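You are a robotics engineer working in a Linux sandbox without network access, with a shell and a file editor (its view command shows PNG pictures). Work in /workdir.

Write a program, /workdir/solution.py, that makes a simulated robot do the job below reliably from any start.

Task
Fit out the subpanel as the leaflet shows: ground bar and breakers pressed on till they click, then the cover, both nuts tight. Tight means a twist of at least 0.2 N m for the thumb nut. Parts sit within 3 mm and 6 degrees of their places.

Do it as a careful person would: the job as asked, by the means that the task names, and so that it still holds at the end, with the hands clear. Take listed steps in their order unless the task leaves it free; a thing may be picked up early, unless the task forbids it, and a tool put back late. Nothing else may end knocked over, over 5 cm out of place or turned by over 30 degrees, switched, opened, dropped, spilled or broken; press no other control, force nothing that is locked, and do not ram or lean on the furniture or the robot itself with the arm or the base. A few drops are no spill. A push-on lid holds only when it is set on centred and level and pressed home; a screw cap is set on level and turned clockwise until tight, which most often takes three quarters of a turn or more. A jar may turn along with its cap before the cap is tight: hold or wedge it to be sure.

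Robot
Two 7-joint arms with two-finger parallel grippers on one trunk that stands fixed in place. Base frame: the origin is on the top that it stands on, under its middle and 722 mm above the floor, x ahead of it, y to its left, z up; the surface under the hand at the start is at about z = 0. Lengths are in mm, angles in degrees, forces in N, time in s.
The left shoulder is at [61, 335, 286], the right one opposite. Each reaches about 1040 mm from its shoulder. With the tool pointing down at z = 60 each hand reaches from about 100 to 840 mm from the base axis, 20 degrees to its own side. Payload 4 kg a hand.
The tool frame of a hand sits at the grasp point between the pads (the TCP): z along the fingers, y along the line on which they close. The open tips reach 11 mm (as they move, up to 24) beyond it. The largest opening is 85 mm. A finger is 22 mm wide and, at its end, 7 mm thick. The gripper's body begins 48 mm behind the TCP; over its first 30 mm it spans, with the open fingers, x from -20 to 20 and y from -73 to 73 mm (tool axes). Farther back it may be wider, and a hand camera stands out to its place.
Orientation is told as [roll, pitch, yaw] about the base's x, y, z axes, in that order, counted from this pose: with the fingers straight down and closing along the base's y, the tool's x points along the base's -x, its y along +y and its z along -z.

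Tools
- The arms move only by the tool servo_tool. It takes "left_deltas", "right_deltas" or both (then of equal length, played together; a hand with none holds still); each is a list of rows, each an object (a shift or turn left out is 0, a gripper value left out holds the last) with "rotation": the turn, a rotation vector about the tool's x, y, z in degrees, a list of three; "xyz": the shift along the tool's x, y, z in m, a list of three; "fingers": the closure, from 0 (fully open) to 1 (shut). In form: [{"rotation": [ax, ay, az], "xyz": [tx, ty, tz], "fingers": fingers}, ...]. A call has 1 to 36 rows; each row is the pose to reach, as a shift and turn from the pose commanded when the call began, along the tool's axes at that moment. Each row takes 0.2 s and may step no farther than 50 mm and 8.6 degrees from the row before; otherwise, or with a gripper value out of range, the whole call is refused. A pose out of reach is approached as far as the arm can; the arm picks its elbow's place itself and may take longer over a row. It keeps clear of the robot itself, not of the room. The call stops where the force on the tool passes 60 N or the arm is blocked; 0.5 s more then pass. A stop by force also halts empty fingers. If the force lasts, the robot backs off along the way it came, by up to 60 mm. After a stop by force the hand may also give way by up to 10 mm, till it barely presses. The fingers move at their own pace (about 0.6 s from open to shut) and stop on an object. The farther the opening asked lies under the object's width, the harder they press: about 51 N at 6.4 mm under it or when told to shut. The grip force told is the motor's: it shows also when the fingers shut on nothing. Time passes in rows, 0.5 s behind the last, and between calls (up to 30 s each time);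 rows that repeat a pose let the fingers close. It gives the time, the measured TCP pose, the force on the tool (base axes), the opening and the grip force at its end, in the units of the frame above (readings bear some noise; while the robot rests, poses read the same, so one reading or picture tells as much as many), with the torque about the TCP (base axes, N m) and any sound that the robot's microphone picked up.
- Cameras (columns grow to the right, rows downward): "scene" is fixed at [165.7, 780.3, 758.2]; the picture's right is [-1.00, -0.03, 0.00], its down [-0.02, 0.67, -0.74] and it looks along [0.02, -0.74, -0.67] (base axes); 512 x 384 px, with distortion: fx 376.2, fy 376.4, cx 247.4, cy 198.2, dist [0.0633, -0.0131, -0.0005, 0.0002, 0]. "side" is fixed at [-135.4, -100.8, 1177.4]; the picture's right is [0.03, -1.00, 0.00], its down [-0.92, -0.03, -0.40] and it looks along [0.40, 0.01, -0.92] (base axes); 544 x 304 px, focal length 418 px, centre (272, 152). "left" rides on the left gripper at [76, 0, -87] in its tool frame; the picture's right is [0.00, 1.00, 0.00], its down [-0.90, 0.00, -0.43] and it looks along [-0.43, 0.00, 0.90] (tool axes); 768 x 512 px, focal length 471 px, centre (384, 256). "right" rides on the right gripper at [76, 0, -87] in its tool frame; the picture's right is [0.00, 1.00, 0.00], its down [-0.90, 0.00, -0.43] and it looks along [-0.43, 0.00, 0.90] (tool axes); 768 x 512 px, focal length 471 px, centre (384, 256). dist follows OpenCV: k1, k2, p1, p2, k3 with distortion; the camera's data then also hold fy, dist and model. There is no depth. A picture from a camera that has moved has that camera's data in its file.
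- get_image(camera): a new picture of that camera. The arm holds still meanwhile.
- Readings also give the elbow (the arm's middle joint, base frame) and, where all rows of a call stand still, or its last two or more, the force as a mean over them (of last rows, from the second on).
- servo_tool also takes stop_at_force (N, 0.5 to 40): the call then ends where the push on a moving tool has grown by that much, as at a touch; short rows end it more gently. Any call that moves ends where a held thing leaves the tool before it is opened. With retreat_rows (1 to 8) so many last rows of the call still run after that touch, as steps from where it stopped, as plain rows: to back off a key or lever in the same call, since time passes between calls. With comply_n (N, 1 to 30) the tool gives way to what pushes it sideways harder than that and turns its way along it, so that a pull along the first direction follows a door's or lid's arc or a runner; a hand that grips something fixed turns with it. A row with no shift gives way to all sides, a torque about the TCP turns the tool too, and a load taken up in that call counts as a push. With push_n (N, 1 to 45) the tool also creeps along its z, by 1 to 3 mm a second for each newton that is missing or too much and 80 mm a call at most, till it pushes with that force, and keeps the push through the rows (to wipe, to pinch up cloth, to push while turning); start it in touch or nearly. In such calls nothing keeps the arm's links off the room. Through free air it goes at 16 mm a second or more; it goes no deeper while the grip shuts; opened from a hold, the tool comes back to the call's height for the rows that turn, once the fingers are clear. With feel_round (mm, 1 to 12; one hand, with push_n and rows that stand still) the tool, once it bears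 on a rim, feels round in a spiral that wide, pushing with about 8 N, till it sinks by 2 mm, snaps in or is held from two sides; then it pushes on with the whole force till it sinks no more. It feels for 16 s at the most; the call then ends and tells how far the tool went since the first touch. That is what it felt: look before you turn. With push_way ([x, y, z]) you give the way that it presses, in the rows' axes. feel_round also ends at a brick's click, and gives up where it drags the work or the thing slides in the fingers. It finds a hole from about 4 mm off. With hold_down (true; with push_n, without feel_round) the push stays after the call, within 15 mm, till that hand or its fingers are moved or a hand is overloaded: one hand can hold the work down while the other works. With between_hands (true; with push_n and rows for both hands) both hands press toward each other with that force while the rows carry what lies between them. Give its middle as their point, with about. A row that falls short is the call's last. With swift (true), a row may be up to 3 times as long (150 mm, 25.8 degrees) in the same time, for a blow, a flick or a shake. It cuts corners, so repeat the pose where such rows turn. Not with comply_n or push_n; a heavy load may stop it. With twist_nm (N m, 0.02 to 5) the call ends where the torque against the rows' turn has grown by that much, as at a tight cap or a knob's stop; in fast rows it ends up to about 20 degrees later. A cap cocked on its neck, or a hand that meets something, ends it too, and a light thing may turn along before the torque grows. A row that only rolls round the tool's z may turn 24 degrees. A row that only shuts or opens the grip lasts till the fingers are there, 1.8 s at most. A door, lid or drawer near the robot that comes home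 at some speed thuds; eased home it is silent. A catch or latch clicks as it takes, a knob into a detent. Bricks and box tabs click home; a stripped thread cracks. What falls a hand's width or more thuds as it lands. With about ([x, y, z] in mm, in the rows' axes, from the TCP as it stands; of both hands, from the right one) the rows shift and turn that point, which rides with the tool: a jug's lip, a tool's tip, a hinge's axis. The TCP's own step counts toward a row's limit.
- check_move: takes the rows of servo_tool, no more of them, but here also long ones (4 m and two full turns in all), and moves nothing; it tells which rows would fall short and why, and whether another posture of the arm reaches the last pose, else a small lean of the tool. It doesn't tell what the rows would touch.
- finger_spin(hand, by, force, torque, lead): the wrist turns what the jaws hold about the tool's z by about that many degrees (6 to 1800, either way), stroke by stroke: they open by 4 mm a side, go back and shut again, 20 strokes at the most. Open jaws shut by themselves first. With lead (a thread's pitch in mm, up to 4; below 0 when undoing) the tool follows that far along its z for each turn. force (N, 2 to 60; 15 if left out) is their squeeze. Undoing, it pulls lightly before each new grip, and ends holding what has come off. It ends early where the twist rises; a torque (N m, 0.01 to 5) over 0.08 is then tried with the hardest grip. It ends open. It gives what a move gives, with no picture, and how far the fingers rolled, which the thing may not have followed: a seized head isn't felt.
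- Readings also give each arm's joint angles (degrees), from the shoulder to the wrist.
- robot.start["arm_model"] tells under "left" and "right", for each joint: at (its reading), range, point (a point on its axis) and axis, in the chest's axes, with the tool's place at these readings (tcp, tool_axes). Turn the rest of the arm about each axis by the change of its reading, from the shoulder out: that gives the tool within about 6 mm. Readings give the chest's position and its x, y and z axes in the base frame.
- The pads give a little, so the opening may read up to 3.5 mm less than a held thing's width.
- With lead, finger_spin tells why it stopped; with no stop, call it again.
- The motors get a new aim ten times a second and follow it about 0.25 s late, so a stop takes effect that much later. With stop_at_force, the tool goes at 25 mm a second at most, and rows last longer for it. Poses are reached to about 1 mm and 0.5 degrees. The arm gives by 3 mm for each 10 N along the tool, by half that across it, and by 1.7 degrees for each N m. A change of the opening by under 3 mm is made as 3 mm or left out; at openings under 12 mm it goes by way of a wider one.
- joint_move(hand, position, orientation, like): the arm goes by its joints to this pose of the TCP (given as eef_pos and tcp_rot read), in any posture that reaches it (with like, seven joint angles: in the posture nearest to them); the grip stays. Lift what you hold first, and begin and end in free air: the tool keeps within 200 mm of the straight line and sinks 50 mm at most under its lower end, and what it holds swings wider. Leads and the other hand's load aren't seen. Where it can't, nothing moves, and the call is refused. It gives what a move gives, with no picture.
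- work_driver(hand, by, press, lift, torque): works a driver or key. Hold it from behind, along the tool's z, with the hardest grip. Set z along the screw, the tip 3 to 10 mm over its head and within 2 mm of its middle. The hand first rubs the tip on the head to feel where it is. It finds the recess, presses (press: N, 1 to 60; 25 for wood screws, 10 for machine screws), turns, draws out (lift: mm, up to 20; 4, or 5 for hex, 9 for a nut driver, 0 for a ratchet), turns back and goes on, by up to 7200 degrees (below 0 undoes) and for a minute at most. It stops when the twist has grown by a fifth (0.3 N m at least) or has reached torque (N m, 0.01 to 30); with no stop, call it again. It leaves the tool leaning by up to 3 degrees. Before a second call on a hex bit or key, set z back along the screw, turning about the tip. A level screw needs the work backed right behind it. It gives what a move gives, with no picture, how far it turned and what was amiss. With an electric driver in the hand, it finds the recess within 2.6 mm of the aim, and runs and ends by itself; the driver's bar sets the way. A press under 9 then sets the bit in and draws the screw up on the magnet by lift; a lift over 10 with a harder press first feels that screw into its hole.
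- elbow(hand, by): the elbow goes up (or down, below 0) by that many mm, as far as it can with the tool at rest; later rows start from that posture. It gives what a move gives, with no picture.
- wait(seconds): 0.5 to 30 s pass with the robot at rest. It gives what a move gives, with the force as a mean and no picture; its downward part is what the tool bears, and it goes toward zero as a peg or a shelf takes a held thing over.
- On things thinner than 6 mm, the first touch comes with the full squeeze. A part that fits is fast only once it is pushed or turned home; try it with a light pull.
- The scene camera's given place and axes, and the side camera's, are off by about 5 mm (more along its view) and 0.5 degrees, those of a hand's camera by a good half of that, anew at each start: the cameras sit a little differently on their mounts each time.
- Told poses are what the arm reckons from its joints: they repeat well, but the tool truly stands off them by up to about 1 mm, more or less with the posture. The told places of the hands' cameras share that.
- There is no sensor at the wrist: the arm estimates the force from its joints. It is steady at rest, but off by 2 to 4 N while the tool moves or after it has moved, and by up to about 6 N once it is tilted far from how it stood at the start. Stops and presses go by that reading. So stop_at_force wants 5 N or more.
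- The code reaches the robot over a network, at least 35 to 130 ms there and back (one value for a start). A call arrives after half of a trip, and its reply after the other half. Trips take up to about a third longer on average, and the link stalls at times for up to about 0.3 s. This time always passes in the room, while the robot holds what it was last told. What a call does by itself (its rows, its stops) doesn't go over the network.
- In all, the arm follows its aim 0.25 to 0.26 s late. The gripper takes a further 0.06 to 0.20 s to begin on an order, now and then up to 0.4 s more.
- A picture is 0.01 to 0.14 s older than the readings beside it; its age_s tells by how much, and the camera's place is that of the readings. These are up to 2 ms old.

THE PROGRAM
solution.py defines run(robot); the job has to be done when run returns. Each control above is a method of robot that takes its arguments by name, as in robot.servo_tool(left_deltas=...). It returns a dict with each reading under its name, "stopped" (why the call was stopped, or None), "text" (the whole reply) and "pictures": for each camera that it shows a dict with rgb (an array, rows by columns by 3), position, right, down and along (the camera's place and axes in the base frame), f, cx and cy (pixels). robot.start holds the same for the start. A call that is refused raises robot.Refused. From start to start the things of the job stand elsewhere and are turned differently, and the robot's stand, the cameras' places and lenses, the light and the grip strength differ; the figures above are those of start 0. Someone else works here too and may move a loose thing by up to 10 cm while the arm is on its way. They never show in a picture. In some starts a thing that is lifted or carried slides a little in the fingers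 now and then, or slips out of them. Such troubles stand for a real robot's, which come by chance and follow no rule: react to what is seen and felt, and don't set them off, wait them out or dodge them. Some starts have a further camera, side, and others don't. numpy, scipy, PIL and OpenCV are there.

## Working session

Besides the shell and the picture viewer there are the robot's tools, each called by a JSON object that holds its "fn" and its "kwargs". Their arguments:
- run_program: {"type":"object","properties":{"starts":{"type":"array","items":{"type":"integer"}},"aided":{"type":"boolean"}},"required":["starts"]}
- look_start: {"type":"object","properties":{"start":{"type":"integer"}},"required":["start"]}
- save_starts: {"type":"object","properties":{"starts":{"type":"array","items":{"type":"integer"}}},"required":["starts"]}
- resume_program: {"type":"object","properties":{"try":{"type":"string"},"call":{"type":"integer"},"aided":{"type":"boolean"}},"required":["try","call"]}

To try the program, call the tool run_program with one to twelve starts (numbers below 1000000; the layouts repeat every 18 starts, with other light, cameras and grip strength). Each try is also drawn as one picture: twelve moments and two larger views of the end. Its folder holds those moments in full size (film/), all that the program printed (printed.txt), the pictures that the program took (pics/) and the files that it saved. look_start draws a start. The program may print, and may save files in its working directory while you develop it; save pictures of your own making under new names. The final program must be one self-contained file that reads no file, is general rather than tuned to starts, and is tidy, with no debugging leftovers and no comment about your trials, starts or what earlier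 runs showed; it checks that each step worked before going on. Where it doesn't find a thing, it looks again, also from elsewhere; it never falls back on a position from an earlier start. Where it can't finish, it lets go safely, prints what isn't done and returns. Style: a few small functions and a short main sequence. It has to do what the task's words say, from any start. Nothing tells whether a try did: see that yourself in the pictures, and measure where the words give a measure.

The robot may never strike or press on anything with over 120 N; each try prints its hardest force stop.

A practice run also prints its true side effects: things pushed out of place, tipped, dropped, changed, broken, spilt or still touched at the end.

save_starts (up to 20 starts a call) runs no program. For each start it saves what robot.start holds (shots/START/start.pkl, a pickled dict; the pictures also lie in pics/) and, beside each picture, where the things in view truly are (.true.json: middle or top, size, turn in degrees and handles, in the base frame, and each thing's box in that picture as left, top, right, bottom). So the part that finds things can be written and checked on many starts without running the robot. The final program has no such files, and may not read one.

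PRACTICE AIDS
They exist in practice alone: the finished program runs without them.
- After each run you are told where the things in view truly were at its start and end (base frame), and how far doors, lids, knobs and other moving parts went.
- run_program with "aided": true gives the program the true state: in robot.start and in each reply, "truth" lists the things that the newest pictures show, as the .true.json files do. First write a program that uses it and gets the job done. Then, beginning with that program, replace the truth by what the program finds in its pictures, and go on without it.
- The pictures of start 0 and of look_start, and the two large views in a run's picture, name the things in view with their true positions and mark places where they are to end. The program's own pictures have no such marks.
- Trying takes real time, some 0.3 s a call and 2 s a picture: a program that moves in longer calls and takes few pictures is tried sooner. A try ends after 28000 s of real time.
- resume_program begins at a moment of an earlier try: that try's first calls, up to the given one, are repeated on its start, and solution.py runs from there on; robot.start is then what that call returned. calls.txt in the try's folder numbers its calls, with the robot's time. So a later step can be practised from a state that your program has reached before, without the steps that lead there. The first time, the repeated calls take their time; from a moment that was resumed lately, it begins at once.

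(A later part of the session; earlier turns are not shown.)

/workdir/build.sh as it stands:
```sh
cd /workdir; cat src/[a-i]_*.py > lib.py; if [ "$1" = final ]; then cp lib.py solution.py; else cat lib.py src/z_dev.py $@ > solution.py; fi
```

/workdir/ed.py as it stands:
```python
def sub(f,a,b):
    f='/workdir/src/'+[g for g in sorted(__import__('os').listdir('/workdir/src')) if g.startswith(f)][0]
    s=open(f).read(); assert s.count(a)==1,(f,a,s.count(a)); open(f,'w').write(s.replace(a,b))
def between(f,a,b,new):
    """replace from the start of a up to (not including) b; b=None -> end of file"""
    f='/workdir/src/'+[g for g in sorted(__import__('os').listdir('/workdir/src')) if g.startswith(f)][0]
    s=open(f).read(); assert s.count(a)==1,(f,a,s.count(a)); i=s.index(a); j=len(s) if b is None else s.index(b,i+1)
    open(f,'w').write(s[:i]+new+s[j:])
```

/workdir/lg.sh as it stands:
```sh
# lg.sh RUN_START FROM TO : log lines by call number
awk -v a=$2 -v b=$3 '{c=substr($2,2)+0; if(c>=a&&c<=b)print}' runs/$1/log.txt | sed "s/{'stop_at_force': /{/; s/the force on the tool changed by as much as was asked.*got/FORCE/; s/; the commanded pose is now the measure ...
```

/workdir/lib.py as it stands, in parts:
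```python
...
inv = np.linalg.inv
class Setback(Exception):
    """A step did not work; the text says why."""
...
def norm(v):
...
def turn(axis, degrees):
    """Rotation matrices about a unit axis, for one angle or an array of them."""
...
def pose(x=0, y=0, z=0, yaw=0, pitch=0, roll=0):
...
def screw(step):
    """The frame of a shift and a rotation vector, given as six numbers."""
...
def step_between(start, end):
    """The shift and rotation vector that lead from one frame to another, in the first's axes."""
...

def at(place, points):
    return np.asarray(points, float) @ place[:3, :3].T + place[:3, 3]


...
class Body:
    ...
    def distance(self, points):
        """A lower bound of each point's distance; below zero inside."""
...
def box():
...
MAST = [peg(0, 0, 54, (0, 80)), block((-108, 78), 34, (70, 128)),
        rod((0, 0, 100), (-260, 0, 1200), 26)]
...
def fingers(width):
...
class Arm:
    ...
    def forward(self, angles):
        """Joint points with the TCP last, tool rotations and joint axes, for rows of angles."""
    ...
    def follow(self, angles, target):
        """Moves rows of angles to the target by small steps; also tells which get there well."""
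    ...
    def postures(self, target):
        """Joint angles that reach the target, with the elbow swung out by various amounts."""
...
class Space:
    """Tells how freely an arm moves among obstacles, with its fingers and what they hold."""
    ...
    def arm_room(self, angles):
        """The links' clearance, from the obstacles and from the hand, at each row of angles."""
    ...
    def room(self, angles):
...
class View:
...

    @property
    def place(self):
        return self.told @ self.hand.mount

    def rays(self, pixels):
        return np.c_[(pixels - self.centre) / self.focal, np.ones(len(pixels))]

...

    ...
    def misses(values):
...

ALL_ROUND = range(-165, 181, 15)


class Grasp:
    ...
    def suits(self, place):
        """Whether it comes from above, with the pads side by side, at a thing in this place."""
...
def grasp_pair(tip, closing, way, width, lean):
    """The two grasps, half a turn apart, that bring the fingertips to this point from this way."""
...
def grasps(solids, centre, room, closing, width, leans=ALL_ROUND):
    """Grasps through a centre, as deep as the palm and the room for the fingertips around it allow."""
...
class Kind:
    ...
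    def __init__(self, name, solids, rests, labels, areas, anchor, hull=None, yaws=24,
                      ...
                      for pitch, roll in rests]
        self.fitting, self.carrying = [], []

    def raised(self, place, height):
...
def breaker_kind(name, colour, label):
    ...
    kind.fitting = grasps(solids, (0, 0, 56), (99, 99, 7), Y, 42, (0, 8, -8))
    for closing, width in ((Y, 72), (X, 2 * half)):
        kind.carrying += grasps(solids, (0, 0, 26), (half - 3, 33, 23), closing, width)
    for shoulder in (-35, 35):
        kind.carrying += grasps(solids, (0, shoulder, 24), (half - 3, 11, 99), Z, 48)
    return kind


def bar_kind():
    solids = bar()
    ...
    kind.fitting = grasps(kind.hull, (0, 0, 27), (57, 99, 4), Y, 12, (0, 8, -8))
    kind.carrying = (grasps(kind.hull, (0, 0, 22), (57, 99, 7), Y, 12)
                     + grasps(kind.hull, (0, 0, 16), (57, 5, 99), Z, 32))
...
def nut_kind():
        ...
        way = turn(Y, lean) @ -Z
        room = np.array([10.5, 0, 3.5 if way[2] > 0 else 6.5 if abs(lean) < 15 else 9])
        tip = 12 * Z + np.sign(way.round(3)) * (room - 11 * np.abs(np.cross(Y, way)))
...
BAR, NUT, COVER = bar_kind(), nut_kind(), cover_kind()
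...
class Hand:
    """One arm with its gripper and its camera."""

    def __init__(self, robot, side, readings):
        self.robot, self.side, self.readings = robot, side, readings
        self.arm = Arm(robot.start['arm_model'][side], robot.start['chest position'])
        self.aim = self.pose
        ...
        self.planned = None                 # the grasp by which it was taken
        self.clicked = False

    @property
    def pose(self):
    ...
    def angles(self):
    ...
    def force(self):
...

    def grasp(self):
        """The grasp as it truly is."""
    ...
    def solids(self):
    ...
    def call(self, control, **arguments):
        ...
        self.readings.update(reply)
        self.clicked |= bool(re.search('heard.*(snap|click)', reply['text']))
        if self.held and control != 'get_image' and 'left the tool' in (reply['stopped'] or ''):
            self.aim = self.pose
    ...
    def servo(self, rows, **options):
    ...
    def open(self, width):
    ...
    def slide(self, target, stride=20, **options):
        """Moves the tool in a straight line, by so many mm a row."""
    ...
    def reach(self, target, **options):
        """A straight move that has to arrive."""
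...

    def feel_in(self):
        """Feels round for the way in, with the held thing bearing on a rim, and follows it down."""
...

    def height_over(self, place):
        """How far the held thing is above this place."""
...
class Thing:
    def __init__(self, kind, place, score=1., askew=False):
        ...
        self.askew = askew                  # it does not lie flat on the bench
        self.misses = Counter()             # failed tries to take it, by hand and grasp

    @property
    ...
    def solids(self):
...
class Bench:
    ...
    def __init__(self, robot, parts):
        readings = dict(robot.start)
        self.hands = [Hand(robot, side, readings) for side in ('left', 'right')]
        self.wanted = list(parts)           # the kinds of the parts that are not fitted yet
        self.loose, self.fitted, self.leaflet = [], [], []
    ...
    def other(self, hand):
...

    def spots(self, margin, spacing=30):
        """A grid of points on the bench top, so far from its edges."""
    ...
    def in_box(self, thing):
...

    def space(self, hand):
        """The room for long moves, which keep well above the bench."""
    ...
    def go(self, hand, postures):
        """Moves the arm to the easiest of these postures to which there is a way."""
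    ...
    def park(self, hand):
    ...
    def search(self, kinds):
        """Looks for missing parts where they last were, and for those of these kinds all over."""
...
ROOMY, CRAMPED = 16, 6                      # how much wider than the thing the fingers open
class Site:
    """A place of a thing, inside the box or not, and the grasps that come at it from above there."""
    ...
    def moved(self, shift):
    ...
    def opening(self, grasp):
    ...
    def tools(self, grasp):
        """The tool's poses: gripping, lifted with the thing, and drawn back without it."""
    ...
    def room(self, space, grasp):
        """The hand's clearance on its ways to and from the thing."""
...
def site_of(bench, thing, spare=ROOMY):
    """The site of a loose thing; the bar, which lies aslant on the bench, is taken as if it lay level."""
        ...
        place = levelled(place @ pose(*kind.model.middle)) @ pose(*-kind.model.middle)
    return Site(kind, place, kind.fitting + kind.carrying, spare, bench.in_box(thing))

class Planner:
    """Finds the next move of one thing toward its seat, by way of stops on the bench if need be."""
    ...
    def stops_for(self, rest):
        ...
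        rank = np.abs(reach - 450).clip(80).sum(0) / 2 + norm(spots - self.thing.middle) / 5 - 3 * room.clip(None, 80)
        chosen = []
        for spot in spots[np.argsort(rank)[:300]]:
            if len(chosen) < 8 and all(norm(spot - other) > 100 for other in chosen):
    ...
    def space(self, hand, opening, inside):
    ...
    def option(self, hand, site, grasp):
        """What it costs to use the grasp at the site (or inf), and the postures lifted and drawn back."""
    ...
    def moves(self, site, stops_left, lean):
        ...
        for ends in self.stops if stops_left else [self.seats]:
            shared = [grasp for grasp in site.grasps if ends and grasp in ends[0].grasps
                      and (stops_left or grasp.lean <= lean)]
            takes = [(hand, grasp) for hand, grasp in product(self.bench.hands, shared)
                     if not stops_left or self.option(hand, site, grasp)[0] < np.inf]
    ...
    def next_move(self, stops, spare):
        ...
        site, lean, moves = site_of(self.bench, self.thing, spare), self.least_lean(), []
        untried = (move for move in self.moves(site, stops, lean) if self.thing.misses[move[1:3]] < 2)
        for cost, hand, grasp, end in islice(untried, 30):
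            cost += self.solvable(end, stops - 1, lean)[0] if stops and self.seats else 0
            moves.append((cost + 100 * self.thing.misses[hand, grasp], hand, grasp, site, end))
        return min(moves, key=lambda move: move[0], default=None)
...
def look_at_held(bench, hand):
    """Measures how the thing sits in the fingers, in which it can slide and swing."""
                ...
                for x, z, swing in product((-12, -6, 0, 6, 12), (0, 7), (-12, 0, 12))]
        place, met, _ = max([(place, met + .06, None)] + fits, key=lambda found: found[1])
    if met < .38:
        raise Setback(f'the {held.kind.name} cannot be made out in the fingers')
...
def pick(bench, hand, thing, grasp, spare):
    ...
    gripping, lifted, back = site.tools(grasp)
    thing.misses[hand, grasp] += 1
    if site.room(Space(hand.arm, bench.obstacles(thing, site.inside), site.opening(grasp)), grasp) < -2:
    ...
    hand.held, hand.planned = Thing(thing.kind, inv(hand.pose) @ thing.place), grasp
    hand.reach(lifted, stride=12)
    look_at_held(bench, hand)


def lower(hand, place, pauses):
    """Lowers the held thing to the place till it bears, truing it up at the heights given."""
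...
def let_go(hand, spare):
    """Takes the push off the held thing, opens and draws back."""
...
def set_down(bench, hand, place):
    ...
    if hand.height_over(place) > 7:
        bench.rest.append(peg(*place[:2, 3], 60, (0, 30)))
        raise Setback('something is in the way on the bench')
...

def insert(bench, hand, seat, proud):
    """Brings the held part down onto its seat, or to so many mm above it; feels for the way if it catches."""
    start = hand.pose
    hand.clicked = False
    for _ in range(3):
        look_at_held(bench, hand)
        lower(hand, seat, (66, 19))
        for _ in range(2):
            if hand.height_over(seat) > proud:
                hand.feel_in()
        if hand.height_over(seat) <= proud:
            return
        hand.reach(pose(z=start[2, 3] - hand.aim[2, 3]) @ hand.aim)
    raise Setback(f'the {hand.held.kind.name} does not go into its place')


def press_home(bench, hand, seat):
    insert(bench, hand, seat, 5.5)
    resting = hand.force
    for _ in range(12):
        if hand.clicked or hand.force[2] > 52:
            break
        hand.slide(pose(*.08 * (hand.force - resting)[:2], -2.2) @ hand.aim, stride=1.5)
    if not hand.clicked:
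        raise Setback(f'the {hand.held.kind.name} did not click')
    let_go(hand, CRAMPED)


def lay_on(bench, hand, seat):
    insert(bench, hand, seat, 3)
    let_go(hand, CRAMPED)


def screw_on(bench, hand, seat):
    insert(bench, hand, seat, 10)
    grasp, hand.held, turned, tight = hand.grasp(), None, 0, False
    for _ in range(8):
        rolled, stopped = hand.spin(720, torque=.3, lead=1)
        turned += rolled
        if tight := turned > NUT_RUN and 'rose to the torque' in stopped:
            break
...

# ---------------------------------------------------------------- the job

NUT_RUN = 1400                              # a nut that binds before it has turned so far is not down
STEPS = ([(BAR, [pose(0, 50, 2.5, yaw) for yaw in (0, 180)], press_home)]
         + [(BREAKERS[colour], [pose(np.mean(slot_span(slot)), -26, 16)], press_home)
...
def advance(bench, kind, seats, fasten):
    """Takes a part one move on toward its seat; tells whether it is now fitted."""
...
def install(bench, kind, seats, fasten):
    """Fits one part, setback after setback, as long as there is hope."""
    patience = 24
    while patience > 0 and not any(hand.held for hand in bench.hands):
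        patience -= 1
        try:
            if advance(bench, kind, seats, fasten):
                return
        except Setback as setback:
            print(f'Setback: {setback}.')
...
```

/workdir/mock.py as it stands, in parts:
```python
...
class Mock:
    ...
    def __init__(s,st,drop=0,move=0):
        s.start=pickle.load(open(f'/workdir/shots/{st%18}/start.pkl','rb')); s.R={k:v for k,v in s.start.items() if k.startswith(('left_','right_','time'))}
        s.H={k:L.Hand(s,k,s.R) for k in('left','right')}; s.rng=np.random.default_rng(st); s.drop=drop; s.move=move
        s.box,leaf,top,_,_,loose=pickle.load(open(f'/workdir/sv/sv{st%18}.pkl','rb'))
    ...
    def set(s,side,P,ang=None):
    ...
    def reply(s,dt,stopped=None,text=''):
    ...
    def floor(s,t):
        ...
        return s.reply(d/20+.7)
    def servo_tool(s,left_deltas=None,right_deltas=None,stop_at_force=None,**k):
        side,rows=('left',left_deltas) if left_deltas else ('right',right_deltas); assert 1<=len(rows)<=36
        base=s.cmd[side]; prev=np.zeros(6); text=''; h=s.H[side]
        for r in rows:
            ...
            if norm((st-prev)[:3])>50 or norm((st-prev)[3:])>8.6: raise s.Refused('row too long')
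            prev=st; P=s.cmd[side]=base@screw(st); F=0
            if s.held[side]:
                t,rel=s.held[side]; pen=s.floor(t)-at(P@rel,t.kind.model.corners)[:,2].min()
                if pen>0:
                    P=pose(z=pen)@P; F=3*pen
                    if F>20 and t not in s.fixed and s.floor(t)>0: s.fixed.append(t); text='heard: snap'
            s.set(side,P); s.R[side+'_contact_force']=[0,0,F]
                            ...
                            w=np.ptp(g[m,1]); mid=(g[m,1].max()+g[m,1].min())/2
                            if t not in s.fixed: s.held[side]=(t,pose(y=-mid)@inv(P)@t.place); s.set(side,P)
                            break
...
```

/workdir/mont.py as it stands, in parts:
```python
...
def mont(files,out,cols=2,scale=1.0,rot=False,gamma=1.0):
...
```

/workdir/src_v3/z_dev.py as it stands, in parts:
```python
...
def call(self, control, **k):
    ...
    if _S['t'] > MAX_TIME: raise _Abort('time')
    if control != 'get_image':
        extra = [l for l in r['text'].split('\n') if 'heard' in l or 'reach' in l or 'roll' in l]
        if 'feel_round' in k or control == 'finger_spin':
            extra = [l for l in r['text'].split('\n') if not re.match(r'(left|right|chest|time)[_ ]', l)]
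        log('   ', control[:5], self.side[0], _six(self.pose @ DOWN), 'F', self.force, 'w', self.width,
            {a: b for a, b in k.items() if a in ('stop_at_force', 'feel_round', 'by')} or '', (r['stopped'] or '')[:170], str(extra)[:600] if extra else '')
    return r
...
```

View /workdir/v/m.png

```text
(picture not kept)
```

```bash
cd /workdir
cat >> rp.py <<'EOF'
def bench_at(name,n):
    r=Run(name); v=r.view(n); st=r.state(n); b=r.bench; b.top,b.walls,b.rest=st['top'],st['walls'],st['rest']; return b
EOF
cat > t22.py <<'EOF'
import warnings; warnings.simplefilter('ignore')
from t8 import *
b=bench_at(sys.argv[1],int(sys.argv[2])); word=sys.argv[3]
print('box',six(b.box),'top',b.top.round().tolist())
for t in b.loose:
    if not t.kind.name.startswith(word): continue
    P=L.Planner(b,t,[b.box@s for k,ss,_ in L.STEPS if k is t.kind for s in ss][:2]); print(t.kind.name,six(t.place),'stops',[len(s) for s in P.stops],{tuple(x.place[:2,3].round().tolist()) for x in P.stops[0]})
    for site in [L.site_of(b,t,8)]+P.seats[:1]:
        for h in b.hands:
            out=[]
            for g in site.grasps:
                sp=P.space(h,site.opening(g),site.inside); tools=site.tools(g); po=h.arm.postures(tools[0])
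                ln=int(np.degrees(np.arccos(min(1,-(site.place@g.tool)[2,2])))+.5)
                out.append(f'w{g.width:.0f}l{ln}:p{len(po)}r{site.room(sp,g):.0f}'+(f'a{sp.arm_room(po).max():.0f}' if len(po) else '')+('*' if P.option(h,site,g)[0]<np.inf else ''))
            print('  ',h.side,' '.join(o for o in out if 'p0' not in o))
EOF
grep -n "pic " runs/014_start80/log.txt | tail -5; python3 t22.py 014_start80 87 cov | cut -c1-700; grep -n "pic " runs/014_start88/log.txt | tail -3;  python3 t22.py 014_start88 20 grou | cut -c1-700
```

```text
821:  1440 c695   pic 81 right
825:  1444 c698   pic 82 right
856:  1478 c725   pic 83 right
861:  1479 c727   pic 84 right
866:  1481 c729   pic 85 right
102:   194 c80   pic 19 left
107:   201 c82   pic 20 left
112:   208 c84   pic 21 left
box [299.6 -30.1   0.9  -0.   -0.1 -90. ] top [[810.0, -526.0], [798.0, 578.0], [792.0, 644.0], [-30.0, 650.0], [-60.0, 650.0], [-60.0, -304.0], [-48.0, -706.0], [738.0, -706.0], [774.0, -688.0], [804.0, -670.0], [810.0, -664.0]]Traceback (most recent call last):
  File "/workdir/t22.py", line 3, in <module>
    b=bench_at(sys.argv[1],int(sys.argv[2])); word=sys.argv[3]
  File "/workdir/rp.py", line 28, in bench_at
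    r=Run(name); v=r.view(n); st=r.state(n); b=r.bench; b.top,b.walls,b.rest=st['top'],st['walls'],st['rest']; return b
                   ~~~~~~^^^
  File "/workdir/rp.py", line 16, in view
    st=s.state(n); b=s.bench; b.hands[0].readings.update(st['readings'])
  File "/workdir/rp.py", line 14, in state
    def state(s,n): return pickle.load(open(f'{s.dir}/st{n:03d}.pkl','rb'))
                                       ~~~~^^^^^^^^^^^^^^^^^^^^^^^^^^^^^^^
FileNotFoundError: [Errno 2] No such file or directory: '/workdir/runs/014_start80/st087.pkl'
```

```bash
cd /workdir && python3 t22.py 014_start80 82 cov | cut -c1-700; python3 t22.py 014_start88 18 grou | cut -c1-700; sh lg.sh 014_start88 60 85 200 | grep -v "joint\|servo"; sh lg.sh 014_start80 720 731 200 | grep -v "joint\|servo"
```

```text
box [579.1  -0.4   0.2   0.1   0.1   0. ] top [[1194.0, 296.0], [738.0, 506.0], [684.0, 512.0], [-36.0, 506.0], [-90.0, 272.0], [-96.0, -40.0], [-96.0, -280.0], [-24.0, -340.0], [138.0, -352.0], [822.0, -358.0], [948.0, -358.0], [1194.0, -298.0]]
cover [880.4 -68.    7.2  -2.2   1.8   3.2] stops [0] set()
   left w12l48:p5r-20a20 w12l48:p5r6a20*
   right w12l48:p4r-20a20 w12l48:p4r6a20* w12l38:p4r-5a45 w12l38:p5r13a45* w12l28:p4r7a72 w12l28:p5r13a72
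   left w12l0:p4r3a146* w12l0:p5r3a146* w12l15:p4r3a142* w12l15:p5r3a142* w12l15:p4r3a142* w12l15:p5r3a142*
   right w12l0:p4r3a141* w12l0:p5r3a146* w12l15:p5r3a142* w12l15:p5r3a142* w12l15:p4r3a142* w12l15:p5r3a142*
box [298.6 -30.3   0.9   0.   -0.  -90. ] top [[810.0, -526.0], [798.0, 578.0], [792.0, 644.0], [-30.0, 650.0], [-60.0, 650.0], [-60.0, -304.0], [-48.0, -706.0], [738.0, -706.0], [774.0, -688.0], [804.0, -670.0], [810.0, -664.0]]
 127 c63 pic 15 right
 130 c65 pic 16 right
 148 c72 pic 17 right
 153 c75 pic 18 right
 153 c75 CALIB right [299.6 -30.1 0.9 -0.0 -0.1 -90.0] mount [0.76 3.81 -1.48 -0.14 -0.02 -0.08] 0.98 4
 153 c75 seen
 153 c75 seen NEW cove 0.79 [ 345. -420. 23.];
 153 c75 seen cove 0.84 d1.3;
 153 c75 seen NEW 20 A 0.71 [459. -30. 12.];
 153 c75 seen 20 A 0.75 d1.1; NEW 20 A 0.76 [433. 159. 12.];
 153 c75 seen NEW 20 A 0.79 [146. 223. 12.];
 153 c75 seen 20 A 0.62 d1.7; NEW grou 0.83 [189. 433. 8.]; NEW 15 A 0.87 [358. 352. 12.]; NEW thum 0.87 [363. 478. 9.];
 153 c75 seen grou 0.90 d1.5; 15 A 0.80 d1.4; thum 0.83 d0.8; NEW 40 A 0.74 [540. 354. 25.]; NEW 15 A 0.72 [475. 453. 12.]; NEW thum 0.79 [348. 245. 9.];
 153 c75 seen 20 A 0.84 d1.4; 40 A 0.85 d2.5; NEW 15 A 0.74 [439. 237. 12.];
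 153 c75 seen 20 A 0.67 d0.4; 20 A 0.75 d1.2; 20 A 0.75 d1.7; 15 A 0.78 d2.1; thum 0.88 d1.4; 40 A 0.84 d1.0; 15 A 0.79 d1.8; thum 0.88 d1.3; 15 A 0.71 d1.1;
 153 c75 seen
 153 c75 seen 20 A 0.85 d1.9; 20 A 0.74 d1.8; 40 A 0.65 d2.8; thum 0.89 d1.7;
 153 c75 seen thum 0.84 d0.4;
 153 c75 seen 20 A 0.77 d0.7;
 153 c75 seen
 153 c75 seen 20 A 0.82 d0.8; 20 A 0.77 d1.3; 20 A 0.67 d0.5; thum 0.88 d1.1; 15 A 0.71 d0.9;
 153 c75 seen thum 0.88 d0.4;
 153 c75 seen 20 A 0.84 d0.2;
 153 c75 PRINT Setback: no ground bar can be reached.
 153 c75 INSPECT [188.0 432.0 8.0] 3 ['grou']
 194 c80 pic 19 left
 194 c80 seen 20 A 0.77 d2.3; 15 A 0.79 d1.4; thum 0.86 d0.8; 15 A 0.55 d0.8; thum 0.88 d0.9; NEW grou 0.90 [190. 432. 8.];
 194 c80 PRINT Setback: no ground bar can be reached.
 194 c80 INSPECT [190.0 432.0 8.0] 3 ['grou']
 201 c82 pic 20 left
 201 c82 seen 20 A 0.73 d0.2; 15 A 0.78 d0.2; thum 0.87 d0.2; 15 A 0.57 d0.4; thum 0.88 d0.2; NEW grou 0.90 [190. 432. 8.];
 201 c82 PRINT Setback: no ground bar can be reached.
 201 c82 INSPECT [190.0 432.0 8.0] 3 ['grou']
 208 c84 pic 21 left
 208 c84 seen 20 A 0.75 d0.1; 15 A 0.79 d0.1; thum 0.86 d0.0; 15 A 0.56 d0.0; thum 0.88 d0.0; NEW grou 0.90 [190. 432. 8.];
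 208 c84 PRINT Setback: no ground bar can be reached.
 208 c84 PRINT Stopped: the ground bar could not be fitted. Not fitted: ground bar 40 A breaker 20 A breaker 20 A breaker 20 A breaker 15 A breaker 15 A breaker 15 A breaker cover thumb nut thumb nut.
 216 c85 END cpu 82.64
 1473 c722 PRINT Setback: no cover can be reached.
 1473 c722 INSPECT [881.0 -68.0 19.0] 3 ['cove']
 1478 c725 pic 83 right
 1478 c725 seen NEW cove 0.80 [880. -67. 19.];
 1478 c725 PRINT Setback: no cover can be reached.
 1478 c725 INSPECT [880.0 -67.0 19.0] 3 ['cove']
 1479 c727 pic 84 right
 1479 c727 seen NEW cove 0.81 [880. -67. 20.];
 1479 c727 PRINT Setback: no cover can be reached.
 1479 c727 INSPECT [880.0 -67.0 20.0] 3 ['cove']
 1481 c729 pic 85 right
 1481 c729 seen NEW cove 0.82 [880. -67. 19.];
 1481 c729 PRINT Setback: no cover can be reached.
 1481 c729 PRINT Stopped: the cover could not be fitted. Not fitted: cover thumb nut thumb nut.
 1488 c731 END cpu 269.15
```

```bash
cd /workdir && ls runs/014_start89 runs/014_start89/film | grep -v pkl | tr '\n' ' '; sed -n '658,664p' runs/014_start89/calls.txt | cut -c1-420; sh lg.sh 014_start89 640 660 200 | grep "PLAN\|pic"; cat > t24.py <<'EOF'
from t8 import *
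b=bench_at('014_start89',int(sys.argv[1])); h=b.hands[1]; print(h.angles, h.arm.forward(h.angles[None])[0][0].round(), b.space(h).room(h.angles[None]))
EOF
```

```text
runs/014_start89: calls.txt film film.png log.txt pics printed.txt solution.py  runs/014_start89/film: 00_0s.png 01_49s.png 02_102s.png 03_166s.png 04_301s.png 05_468s.png 06_723s.png 07_901s.png 08_1113s.png 09_1369s.png 10_1796s.png 11_2190s.png 658 1296.0 s servo_tool
659 1296.0 s get_image
660 1298.7 s joint_move
661 1299.4 s servo_tool
662 1300.5 s servo_tool
663 1303.2 s joint_move
664 1306.4 s joint_move
 1275 c649 PLAN cover right w59 sp16 lean 39/40 cost 201 [927.6 -162.2 14.0 -0.8 -2.3 -56.3] -> [270.0 -240.0 0.0 0.0 0.0 135.0] cpu 0
 1284 c653 pic 82 right
 1296 c659 pic 83 right
```

```bash
cd /workdir && python3 t24.py 83 2>&1 | tail -9; python3 - <<'EOF'
from t8 import *
import mont
r=Run('014_start89'); ims=[cv2.imread(r.pics[n-1]) for n in (82,83)]+[cv2.imread('runs/014_start89/film/08_1113s.png'),cv2.imread('runs/014_start89/film/00_0s.png')]
mont.mont([cv2.resize(i,(768,512)) for i in ims],'v/m.png',2)
EOF
```

```text
[   6.4   69.3    4.2   31.6  -27.2   45.7 -138.5] [[  60. -330.  158.]
 [  61. -335.  286.]
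 [ 257. -320.  360.]
 [ 452. -291.  434.]
 [ 656. -270.  395.]
 [ 760. -263.  375.]
 [ 850. -208.  245.]
 [ 927. -163.  134.]] [24.54]
```

View /workdir/v/m.png

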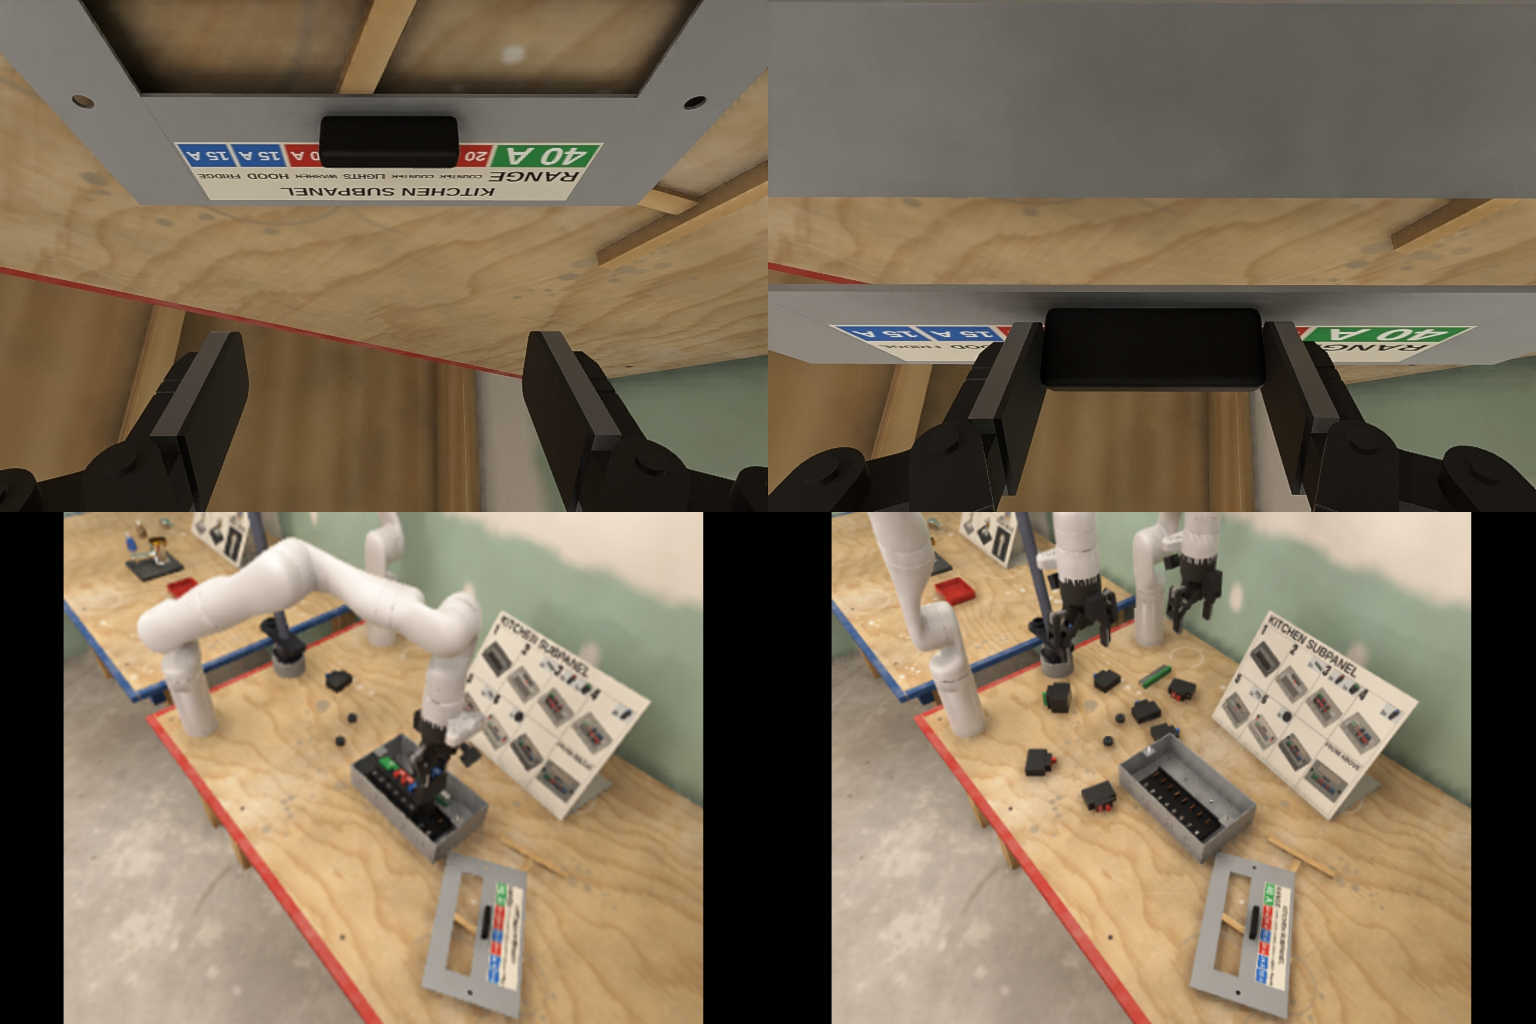

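```bash
cd /workdir && cat > e.py <<'EOF'
from ed import *
# ---- hand
sub('f','''    def __init__(self, robot, side, readings):
        self.robot, self.side, self.readings = robot, side, readings
''','''    def __init__(self, robot, side, readings, sounds):
        self.robot, self.side, self.readings, self.sounds = robot, side, readings, sounds
''')
sub('f','''        self.clicked = False

''','''
''')
sub('f','''    def grasp(self):''','''    @property
    def twist(self):
        """The torque with which the tool turns a thing clockwise, seen from above."""
        return self.readings[self.side + '_torque'][2]

    def grasp(self):''')
sub('f','''        self.clicked |= bool(re.search('heard.*(snap|click)', reply['text']))
''','''        self.sounds.update(re.findall(r'\\w+', ' '.join(re.findall('heard:(.*)', reply['text']))))
''')
between('f','    def feel_in(self):','    def height_over(','''    def bear_down(self, **options):
        """Follows the held thing down with a light push, till it bears."""
        self.servo([{}] * 2, push_n=10, push_way=(-self.aim[2, :3]).tolist(), **options)
        self.aim = self.pose

    def swing(self, centre, degrees, lead=0, pace=8, **options):
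        """Turns clockwise about the upright through a point, sinking by the lead; returns how far it got."""
        start, down = self.aim, -self.aim[2, :3]
        rows = [{'xyz': (down * part * lead / 360 / 1000).tolist(), 'rotation': (down * part).tolist()}
                for part in np.linspace(0, degrees, int(abs(degrees) / pace) + 2)[1:]]
        if self.servo(rows, about=at(inv(start), centre).tolist(), **options)['stopped']:
            degrees = step_between(start, self.pose)[3:] @ down
        self.aim = swung(start, centre, degrees, lead)
        return degrees

''')
sub('a','''def at(place, points):''','''def swung(place, centre, degrees, lead=0):
    """A frame turned clockwise about the upright through a point, as a nut with this lead goes."""
    return pose(*centre[:2], -lead * degrees / 360, -degrees) @ pose(*-centre[:2]) @ place


def at(place, points):''')
# ---- bench
sub('g','''        readings = dict(robot.start)
        self.hands = [Hand(robot, side, readings) for side in ('left', 'right')]
''','''        readings, self.sounds = dict(robot.start), Counter()
        self.hands = [Hand(robot, side, readings, self.sounds) for side in ('left', 'right')]
        self.misses = Counter()             # tries to take a part since the last that worked, by hand and grasp
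''')
sub('g','''        self.misses = Counter()             # failed tries to take it, by hand and grasp
''','')
sub('g','''    def spots(self, margin''','''    def latched(self):
        """How many parts have clicked in and not popped out again."""
        return self.sounds['snap'] + self.sounds['click'] - self.sounds['pop']

    def spots(self, margin''')
# ---- kinds
sub('e','ALL_ROUND = range(-165, 181, 15)\n','ALL_ROUND = np.arange(-165, 181, 15)\n')
sub('e','''        self.fitting, self.carrying = [], []
''','''        self.fitting, self.carrying = [], []        # grasps that also serve at the seat, and others
        self.awkward = []                           # grasps for cramped places only
        self.pressing = []                          # ways to set the shut fingers on it
''')
sub('e','''    for closing, width in ((Y, 72), (X, 2 * half)):
        kind.carrying += grasps(solids, (0, 0, 26), (half - 3, 33, 23), closing, width)
''','''    kind.pressing = [grasp for lean in (0, 8, -8) for grasp in grasp_pair((0, 14, 62), X, turn(Y, lean) @ -Z, 0, lean)]
    for closing, width in ((Y, 72), (X, 2 * half)):
        kind.carrying += grasps(solids, (0, 0, 26), (half - 3, 33, 23), closing, width)
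        kind.awkward += grasps(solids, (0, 0, 26), (half - 3, 33, 23), closing, width, ALL_ROUND + 7.5)
''')
between('e','''    kind.carrying = (grasps(kind.hull, (0, 0, 22)''','''    return kind


def nut_kind''','''    kind.pressing = grasp_pair((0, 0, 32), X, -Z, 0, 0)
    for height, room, closing, width in ((22, (57, 99, 7), Y, 12), (16, (57, 5, 99), Z, 32)):
        kind.carrying += grasps(kind.hull, (0, 0, height), room, closing, width)
        kind.awkward += grasps(kind.hull, (0, 0, height), room, closing, width, ALL_ROUND + 7.5)
''')
sub('e','6.5 if abs(lean) < 15','5.5 if abs(lean) < 15')
# ---- planner
sub('h','''    return Site(kind, place, kind.fitting + kind.carrying, spare, bench.in_box(thing))''',
'''    return Site(kind, place, kind.fitting + kind.carrying + kind.awkward * (spare < ROOMY), spare, bench.in_box(thing))''')
between('h','''        chosen = []
''','''    def space(self''','''        chosen, sites = [], []
        for spot in spots[np.argsort(rank)[:300]]:
            if len(chosen) < 8 and all(norm(spot - other) > 100 for other in chosen):
                shifts = [pose(*spot[:2], yaw=yaw) for yaw in (0, 90, 180, 270, 45, 135, 225, 315)]
                free = [site.moved(shift) for shift in shifts if self.around.distance(at(shift, skin)).min() > 20]
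                chosen, sites = chosen + [spot] * bool(free), sites + free
        return sites

''')
sub('h','''            shared = [grasp for grasp in site.grasps if ends and grasp in ends[0].grasps
                      and (stops_left or grasp.lean <= lean)]
''','''            shared = [grasp for grasp in site.grasps if ends and grasp.suits(ends[0].place)
                      and (stops_left or grasp in self.kind.fitting and grasp.lean <= lean)]
''')
sub('h','self.thing.misses[move[1:3]]','self.bench.misses[move[1:3]]')
sub('h','self.thing.misses[hand, grasp]','self.bench.misses[hand, grasp]')
# ---- job
sub('i','''        place, met, _ = max([(place, met + .06, None)] + fits, key=lambda found: found[1])
''','''        outward = [found for found in fits if (inv(tool) @ found[0] @ inv(held.place))[2, 3] > -3]
        place, met, _ = max([(place, met + .06, None)] + outward, key=lambda found: found[1])
''')
sub('i','thing.misses[hand, grasp] += 1','bench.misses[hand, grasp] += 1')
sub('i','''    hand.reach(lifted, stride=12)
''','''    hand.reach(lifted, stride=12)
    bench.misses.clear()
''')
sub('i','60, (0, 30)))','30, (0, 30)))')
between('i','def insert(','''# ---------------------------------------------------------------- the job''','''def insert(bench, hand, seat, proud):
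    """Brings the held part down onto its seat, or to so many mm above it; feels for the way if it catches."""
    start = hand.pose
    for _ in range(3):
        look_at_held(bench, hand)
        lower(hand, seat, (66, 19))
        for feeling in ({}, {'feel_round': 2}, {}, {'feel_round': 3}):
            if hand.height_over(seat) > proud:
                hand.bear_down(**feeling)
        if hand.height_over(seat) <= proud:
            return
        hand.reach(pose(z=start[2, 3] - hand.aim[2, 3]) @ hand.aim)
    raise Setback(f'the {hand.held.kind.name} does not go into its place')


def press(bench, hand, latched):
    """Presses straight down, harder and harder, till so many parts are latched."""
    resting = hand.force
    for _ in range(12):
        if bench.latched() < latched and hand.force[2] < 50:
            hand.slide(pose(*.08 * (hand.force - resting)[:2], -2.2) @ hand.aim, stride=1.5)


def press_home(bench, hand, seat):
    latched, sounds = bench.latched(), bench.sounds.copy()
    insert(bench, hand, seat, 5.5)
    press(bench, hand, latched + 1)
    if not {'snap', 'click'} & set(bench.sounds - sounds):
        raise Setback(f'the {hand.held.kind.name} did not click')
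    let_go(hand, CRAMPED)


def press_again(bench, thing, latched):
    """Presses on a fitted part with shut fingers."""
    site = Site(thing.kind, thing.place, thing.kind.pressing)
    for grasp, hand in product(site.grasps, bench.hands):
        above = site.tools(grasp)[1]
        if len(postures := hand.arm.postures(above)) and len(hand.arm.postures(site.tools(grasp)[0])):
            bench.park(bench.other(hand))
            hand.open(0)
            bench.go(hand, postures)
            hand.slide(pose(z=-3) @ site.tools(grasp)[0], stride=4, stop_at_force=8)
            press(bench, hand, latched)
            return hand.reach(above)


def secure(bench):
    """If a part was heard to pop out, presses on the fitted ones, those near the latest first."""
    parts = [thing for thing in bench.fitted if thing.kind.pressing]
    covered = any(thing.kind is COVER for thing in bench.fitted)
    for thing in sorted(parts, key=lambda thing: norm(thing.middle - bench.fitted[-1].middle)):
        if bench.latched() < len(parts) and not (covered and thing.kind is BAR):
            press_again(bench, thing, len(parts))
    bench.sounds['pop'] -= len(parts) - bench.latched()


def lay_on(bench, hand, seat):
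    insert(bench, hand, seat, 3)
    let_go(hand, CRAMPED)


THREAD, NUT_RUN = 1, 1400                   # a nut that binds before it has turned so far is not down
TIGHT = .3                                  # N m
NUT_GRIP, NUT_CLEAR = 24, 33


def swing_room(bench, hand, centre, way):
    """How far the hand can turn about a stud: clockwise if the way is 1, the other way if it is -1."""
    space = Space(hand.arm, MAST + bench.walls + bench.leaflet + bench.other(hand).solids(), NUT_CLEAR)
    angles = hand.angles[None]
    for degrees in range(0, 70, 10):
        angles, reached = hand.arm.follow(angles, swung(hand.aim, centre, way * (degrees + 10)))
        if not reached[0] or space.room(angles)[0] < 0:
            break
    return degrees


def wind(bench, hand, most):
    """Turns the held nut stroke by stroke, by so many degrees at most; returns how far, and whether it is tight."""
    centre, way, turned = (hand.pose @ hand.held.place)[:3, 3], np.sign(most), 0
    ahead, behind = swing_room(bench, hand, centre, way), swing_room(bench, hand, centre, -way)
    for _ in range(100):
        resting = hand.twist
        gone = hand.swing(centre, way * ahead, THREAD, twist_nm=TIGHT)
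        turned += gone
        if way * (hand.twist - resting) > TIGHT or abs(turned) >= abs(most):
            break
        hand.open(NUT_CLEAR)
        hand.swing(centre, -way * behind - gone)
        hand.open(NUT_GRIP)
        ahead, behind = ahead + behind, 0
        if hand.width < NUT_GRIP + .7:
            raise Setback('the thumb nut has left the fingers')
    return turned, way * (hand.twist - resting) > TIGHT


def screw_on(bench, hand, seat):
    insert(bench, hand, seat, 10)
    turned, tight = wind(bench, hand, 3200)
    if not tight or turned < NUT_RUN:
        wind(bench, hand, -turned - 360)
        raise Setback('the thumb nut did not come tight')
    let_go(hand, CRAMPED)


''')
sub('i','''NUT_RUN = 1400                              # a nut that binds before it has turned so far is not down
''','')
sub('i','''            if advance(bench, kind, seats, fasten):
                return
''','''            if fitted := fitted or advance(bench, kind, seats, fasten):
                return secure(bench)
''')
sub('i','    patience = 24\n','    patience, fitted = 24, False\n')
sub('z',"""'F', self.force, 'w', self.width,""","""'F', self.force, 'T', self.twist, 'w', self.width,""")
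sub('z',"""('stop_at_force', 'feel_round', 'by')} or '',""","""('stop_at_force', 'feel_round', 'push_n', 'twist_nm')} or '',""")
sub('z',"""    if control != 'get_image':
""","""    if control == 'joint_move' and r['stopped']: log('   STOPPED at', self.angles, 'for', np.array(k['like']), r['text'][-300:].replace('\\n', ' | '))
    if control != 'get_image':
""")
sub('z',"""'feel_round' in k or control""","""'push_n' in k or control""")
EOF
python3 e.py && sed -i 's/L.Hand(s,k,s.R)/L.Hand(s,k,s.R,L.Counter())/' mock.py && cat > src/y_modes.py <<'EOF'

# dev: nuts only (with the cover where there is room), then probe the torque
MAX_TIME = 1100
_install = install
def install(bench, kind, seats, fasten):
    if kind is NUT or kind is COVER and START % 18 not in (8, 14, 17): _install(bench, kind, seats, fasten)
def secure(bench): pass
NUT_GRIP = (24, 25, 20)[START // 18 % 3]
_wind = wind
def wind(bench, hand, most):
    r = _wind(bench, hand, most); log('WIND', most, r)
    if r[1] and r[0] > NUT_RUN:
        centre = (hand.pose @ hand.held.place)[:3, 3]
        hand.call('wait', seconds=1); hand.open(NUT_CLEAR); hand.swing(centre, -20); hand.open(NUT_GRIP)
        for step in (.3, .3, .3, .3, .5, .5, 1, 1, 2, 4, 6): hand.swing(centre, step, THREAD)
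    return r
EOF
sh build.sh src/y_modes.py; python3 - <<'EOF'
s=open('/workdir/mock.py').read()
s=s.replace("stop_at_force=None,**k):","stop_at_force=None,about=(0,0,0),twist_nm=None,push_n=None,**k):")
s=s.replace("P=s.cmd[side]=base@screw(st); F=0","P=s.cmd[side]=base@pose(*about)@screw(st)@inv(pose(*about)); F=0\n            if twist_nm and s.held[side]:\n                t=s.held[side][0]; t.turned=getattr(t,'turned',0)+norm((st-last)[3:]); last=st\n                if t not in s.fixed: s.fixed.append(t)\n                if t.turned>2130: s.set(side,P); s.R[side+'_torque']=[0,0,.45]; return s.reply(2,'twist')")
s=s.replace("prev=np.zeros(6); text=''","prev=last=np.zeros(6); s.R[side+'_torque']=[0,0,0]; text=''")
s=s.replace("pen=s.floor(t)-at(","pen=s.floor(t)-getattr(t,'turned',0)/360-at(")
s=s.replace("if t not in s.fixed: s.held[side]=(t,","if t not in s.fixed or t.kind is L.NUT: s.held[side]=(t,")
s=s.replace("if F>20 and t not in s.fixed and s.floor(t)>0:","if F>20 and t not in s.fixed and s.floor(t)>0 and t.kind.pressing:")
open('/workdir/mock.py','w').write(s)
EOF
(timeout 400 python3 mock.py 14 > /tmp/a.txt 2>&1 & timeout 400 python3 mock.py 2 > /tmp/b.txt 2>&1; wait); cat /tmp/a.txt /tmp/b.txt; for s in 14 2; do grep -E "PRINT|PLAN|WIND|END|Trace" /tmp/mock/m_start$s/log.txt | cut -c1-170; done; grep -B3 -A3 -m2 "twist_nm" /tmp/mock/m_start14/log.txt | cut -c1-150
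```

```text
The subpanel is fitted out. 613.9895971958395
fixed 2 [('thum', [-129.2, 0.0, 67.4]), ('thum', [129.2, -0.2, 67.4])]
The subpanel is fitted out. 612.1477751246326
fixed 2 [('thum', [-129.2, 0.0, 67.4]), ('thum', [129.2, 0.0, 67.4])]
   147 c79 PLAN thumb nut right w26 sp16 lean 0/0 cost 27 [437.8, -190.6, 0.0, 0.0, 0.0, 33.1] -> SEAT [493.6, -50.8, 68.0, 0.0, 0.0, -0.0] cpu 2
   349 c169 WIND 3200 (np.float64(2137.5000000000005), np.True_)
   366 c187 PLAN thumb nut right w26 sp16 lean 10/10 cost 99 [351.3, -147.4, 0.0, 0.0, 0.0, 26.1] -> SEAT [752.0, -50.9, 68.0, 0.0, 0.0, -0.0] cpu 0
   598 c325 WIND 3200 (np.float64(2136.6666666666665), np.True_)
   614 c343 PRINT The subpanel is fitted out.
   620 c345 END cpu 86.32
   137 c74 PLAN cover right w12 sp16 lean 3/0 cost 66 [325.2, -478.1, 7.6, -1.6, 2.2, -74.5] -> SEAT [250.4, -133.7, 66.1, -0.0, 0.0, -89.9] cpu 1
   181 c98 PLAN thumb nut right w26 sp16 lean 0/0 cost 89 [117.7, 107.1, 0.0, 0.0, 0.0, 5.9] -> SEAT [250.1, -4.5, 68.1, -0.0, 0.0, -89.9] cpu 1
   376 c192 WIND 3200 (np.float64(2132.1428571428573), np.True_)
   393 c210 PLAN thumb nut left w26 sp16 lean 0/0 cost 53 [454.2, 66.9, 0.0, 0.0, 0.0, 5.8] -> SEAT [250.7, -262.9, 68.0, -0.0, 0.0, -89.9] cpu 1
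   596 c302 WIND 3200 (np.float64(2137.5), np.True_)
   612 c320 PRINT The subpanel is fitted out.
   617 c322 END cpu 95.75
   174 c95     servo r [493.7, -50.8, 117.6, -0.1, 0.0, -120.0] F [0.0, 0.0, 0.0] T 0 w 26.0 {'stop_at_force': 8}  
   176 c96     servo r [493.7, -50.8, 103.9, -0.1, 0.0, -120.0] F [0.0, 0.0, 10.7] T 0 w 26.0 {'stop_at_force': 8} stopped: on the row's line 
   176 c96   LOWER thum gap 5.32 off [-0.0, 0.0, 5.3, -0.0, 0.0, -0.0]
   178 c97     servo r [493.6, -50.8, 103.7, -0.1, 0.0, -180.0] F [0.0, 0.0, 10.7] T 0 w 26.0 {'twist_nm': 0.3}  
   179 c98     servo r [493.6, -50.8, 100.2, -0.1, 0.0, -180.0] F [0.0, 0.0, 0.0] T 0 w 33.0   
   183 c99     servo r [493.7, -50.8, 100.2, -0.1, 0.0, -60.0] F [0.0, 0.0, 0.0] T 0 w 33.0   
   184 c100     servo r [493.7, -50.8, 100.2, -0.1, 0.0, -60.0] F [0.0, 0.0, 0.0] T 0 w 26.5   
   188 c101     servo r [493.6, -50.8, 99.8, -0.1, 0.0, -180.0] F [0.0, 0.0, 0.0] T 0 w 26.5 {'twist_nm': 0.3}  
   189 c102     servo r [493.6, -50.8, 99.8, -0.1, 0.0, -180.0] F [0.0, 0.0, 0.0] T 0 w 33.0   
   193 c103     servo r [493.7, -50.8, 99.8, -0.1, 0.0, -60.0] F [0.0, 0.0, 0.0] T 0 w 33.0   
   194 c104     servo r [493.7, -50.8, 99.8, -0.1, 0.0, -60.0] F [0.0, 0.0, 0.0] T 0 w 26.0   
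```

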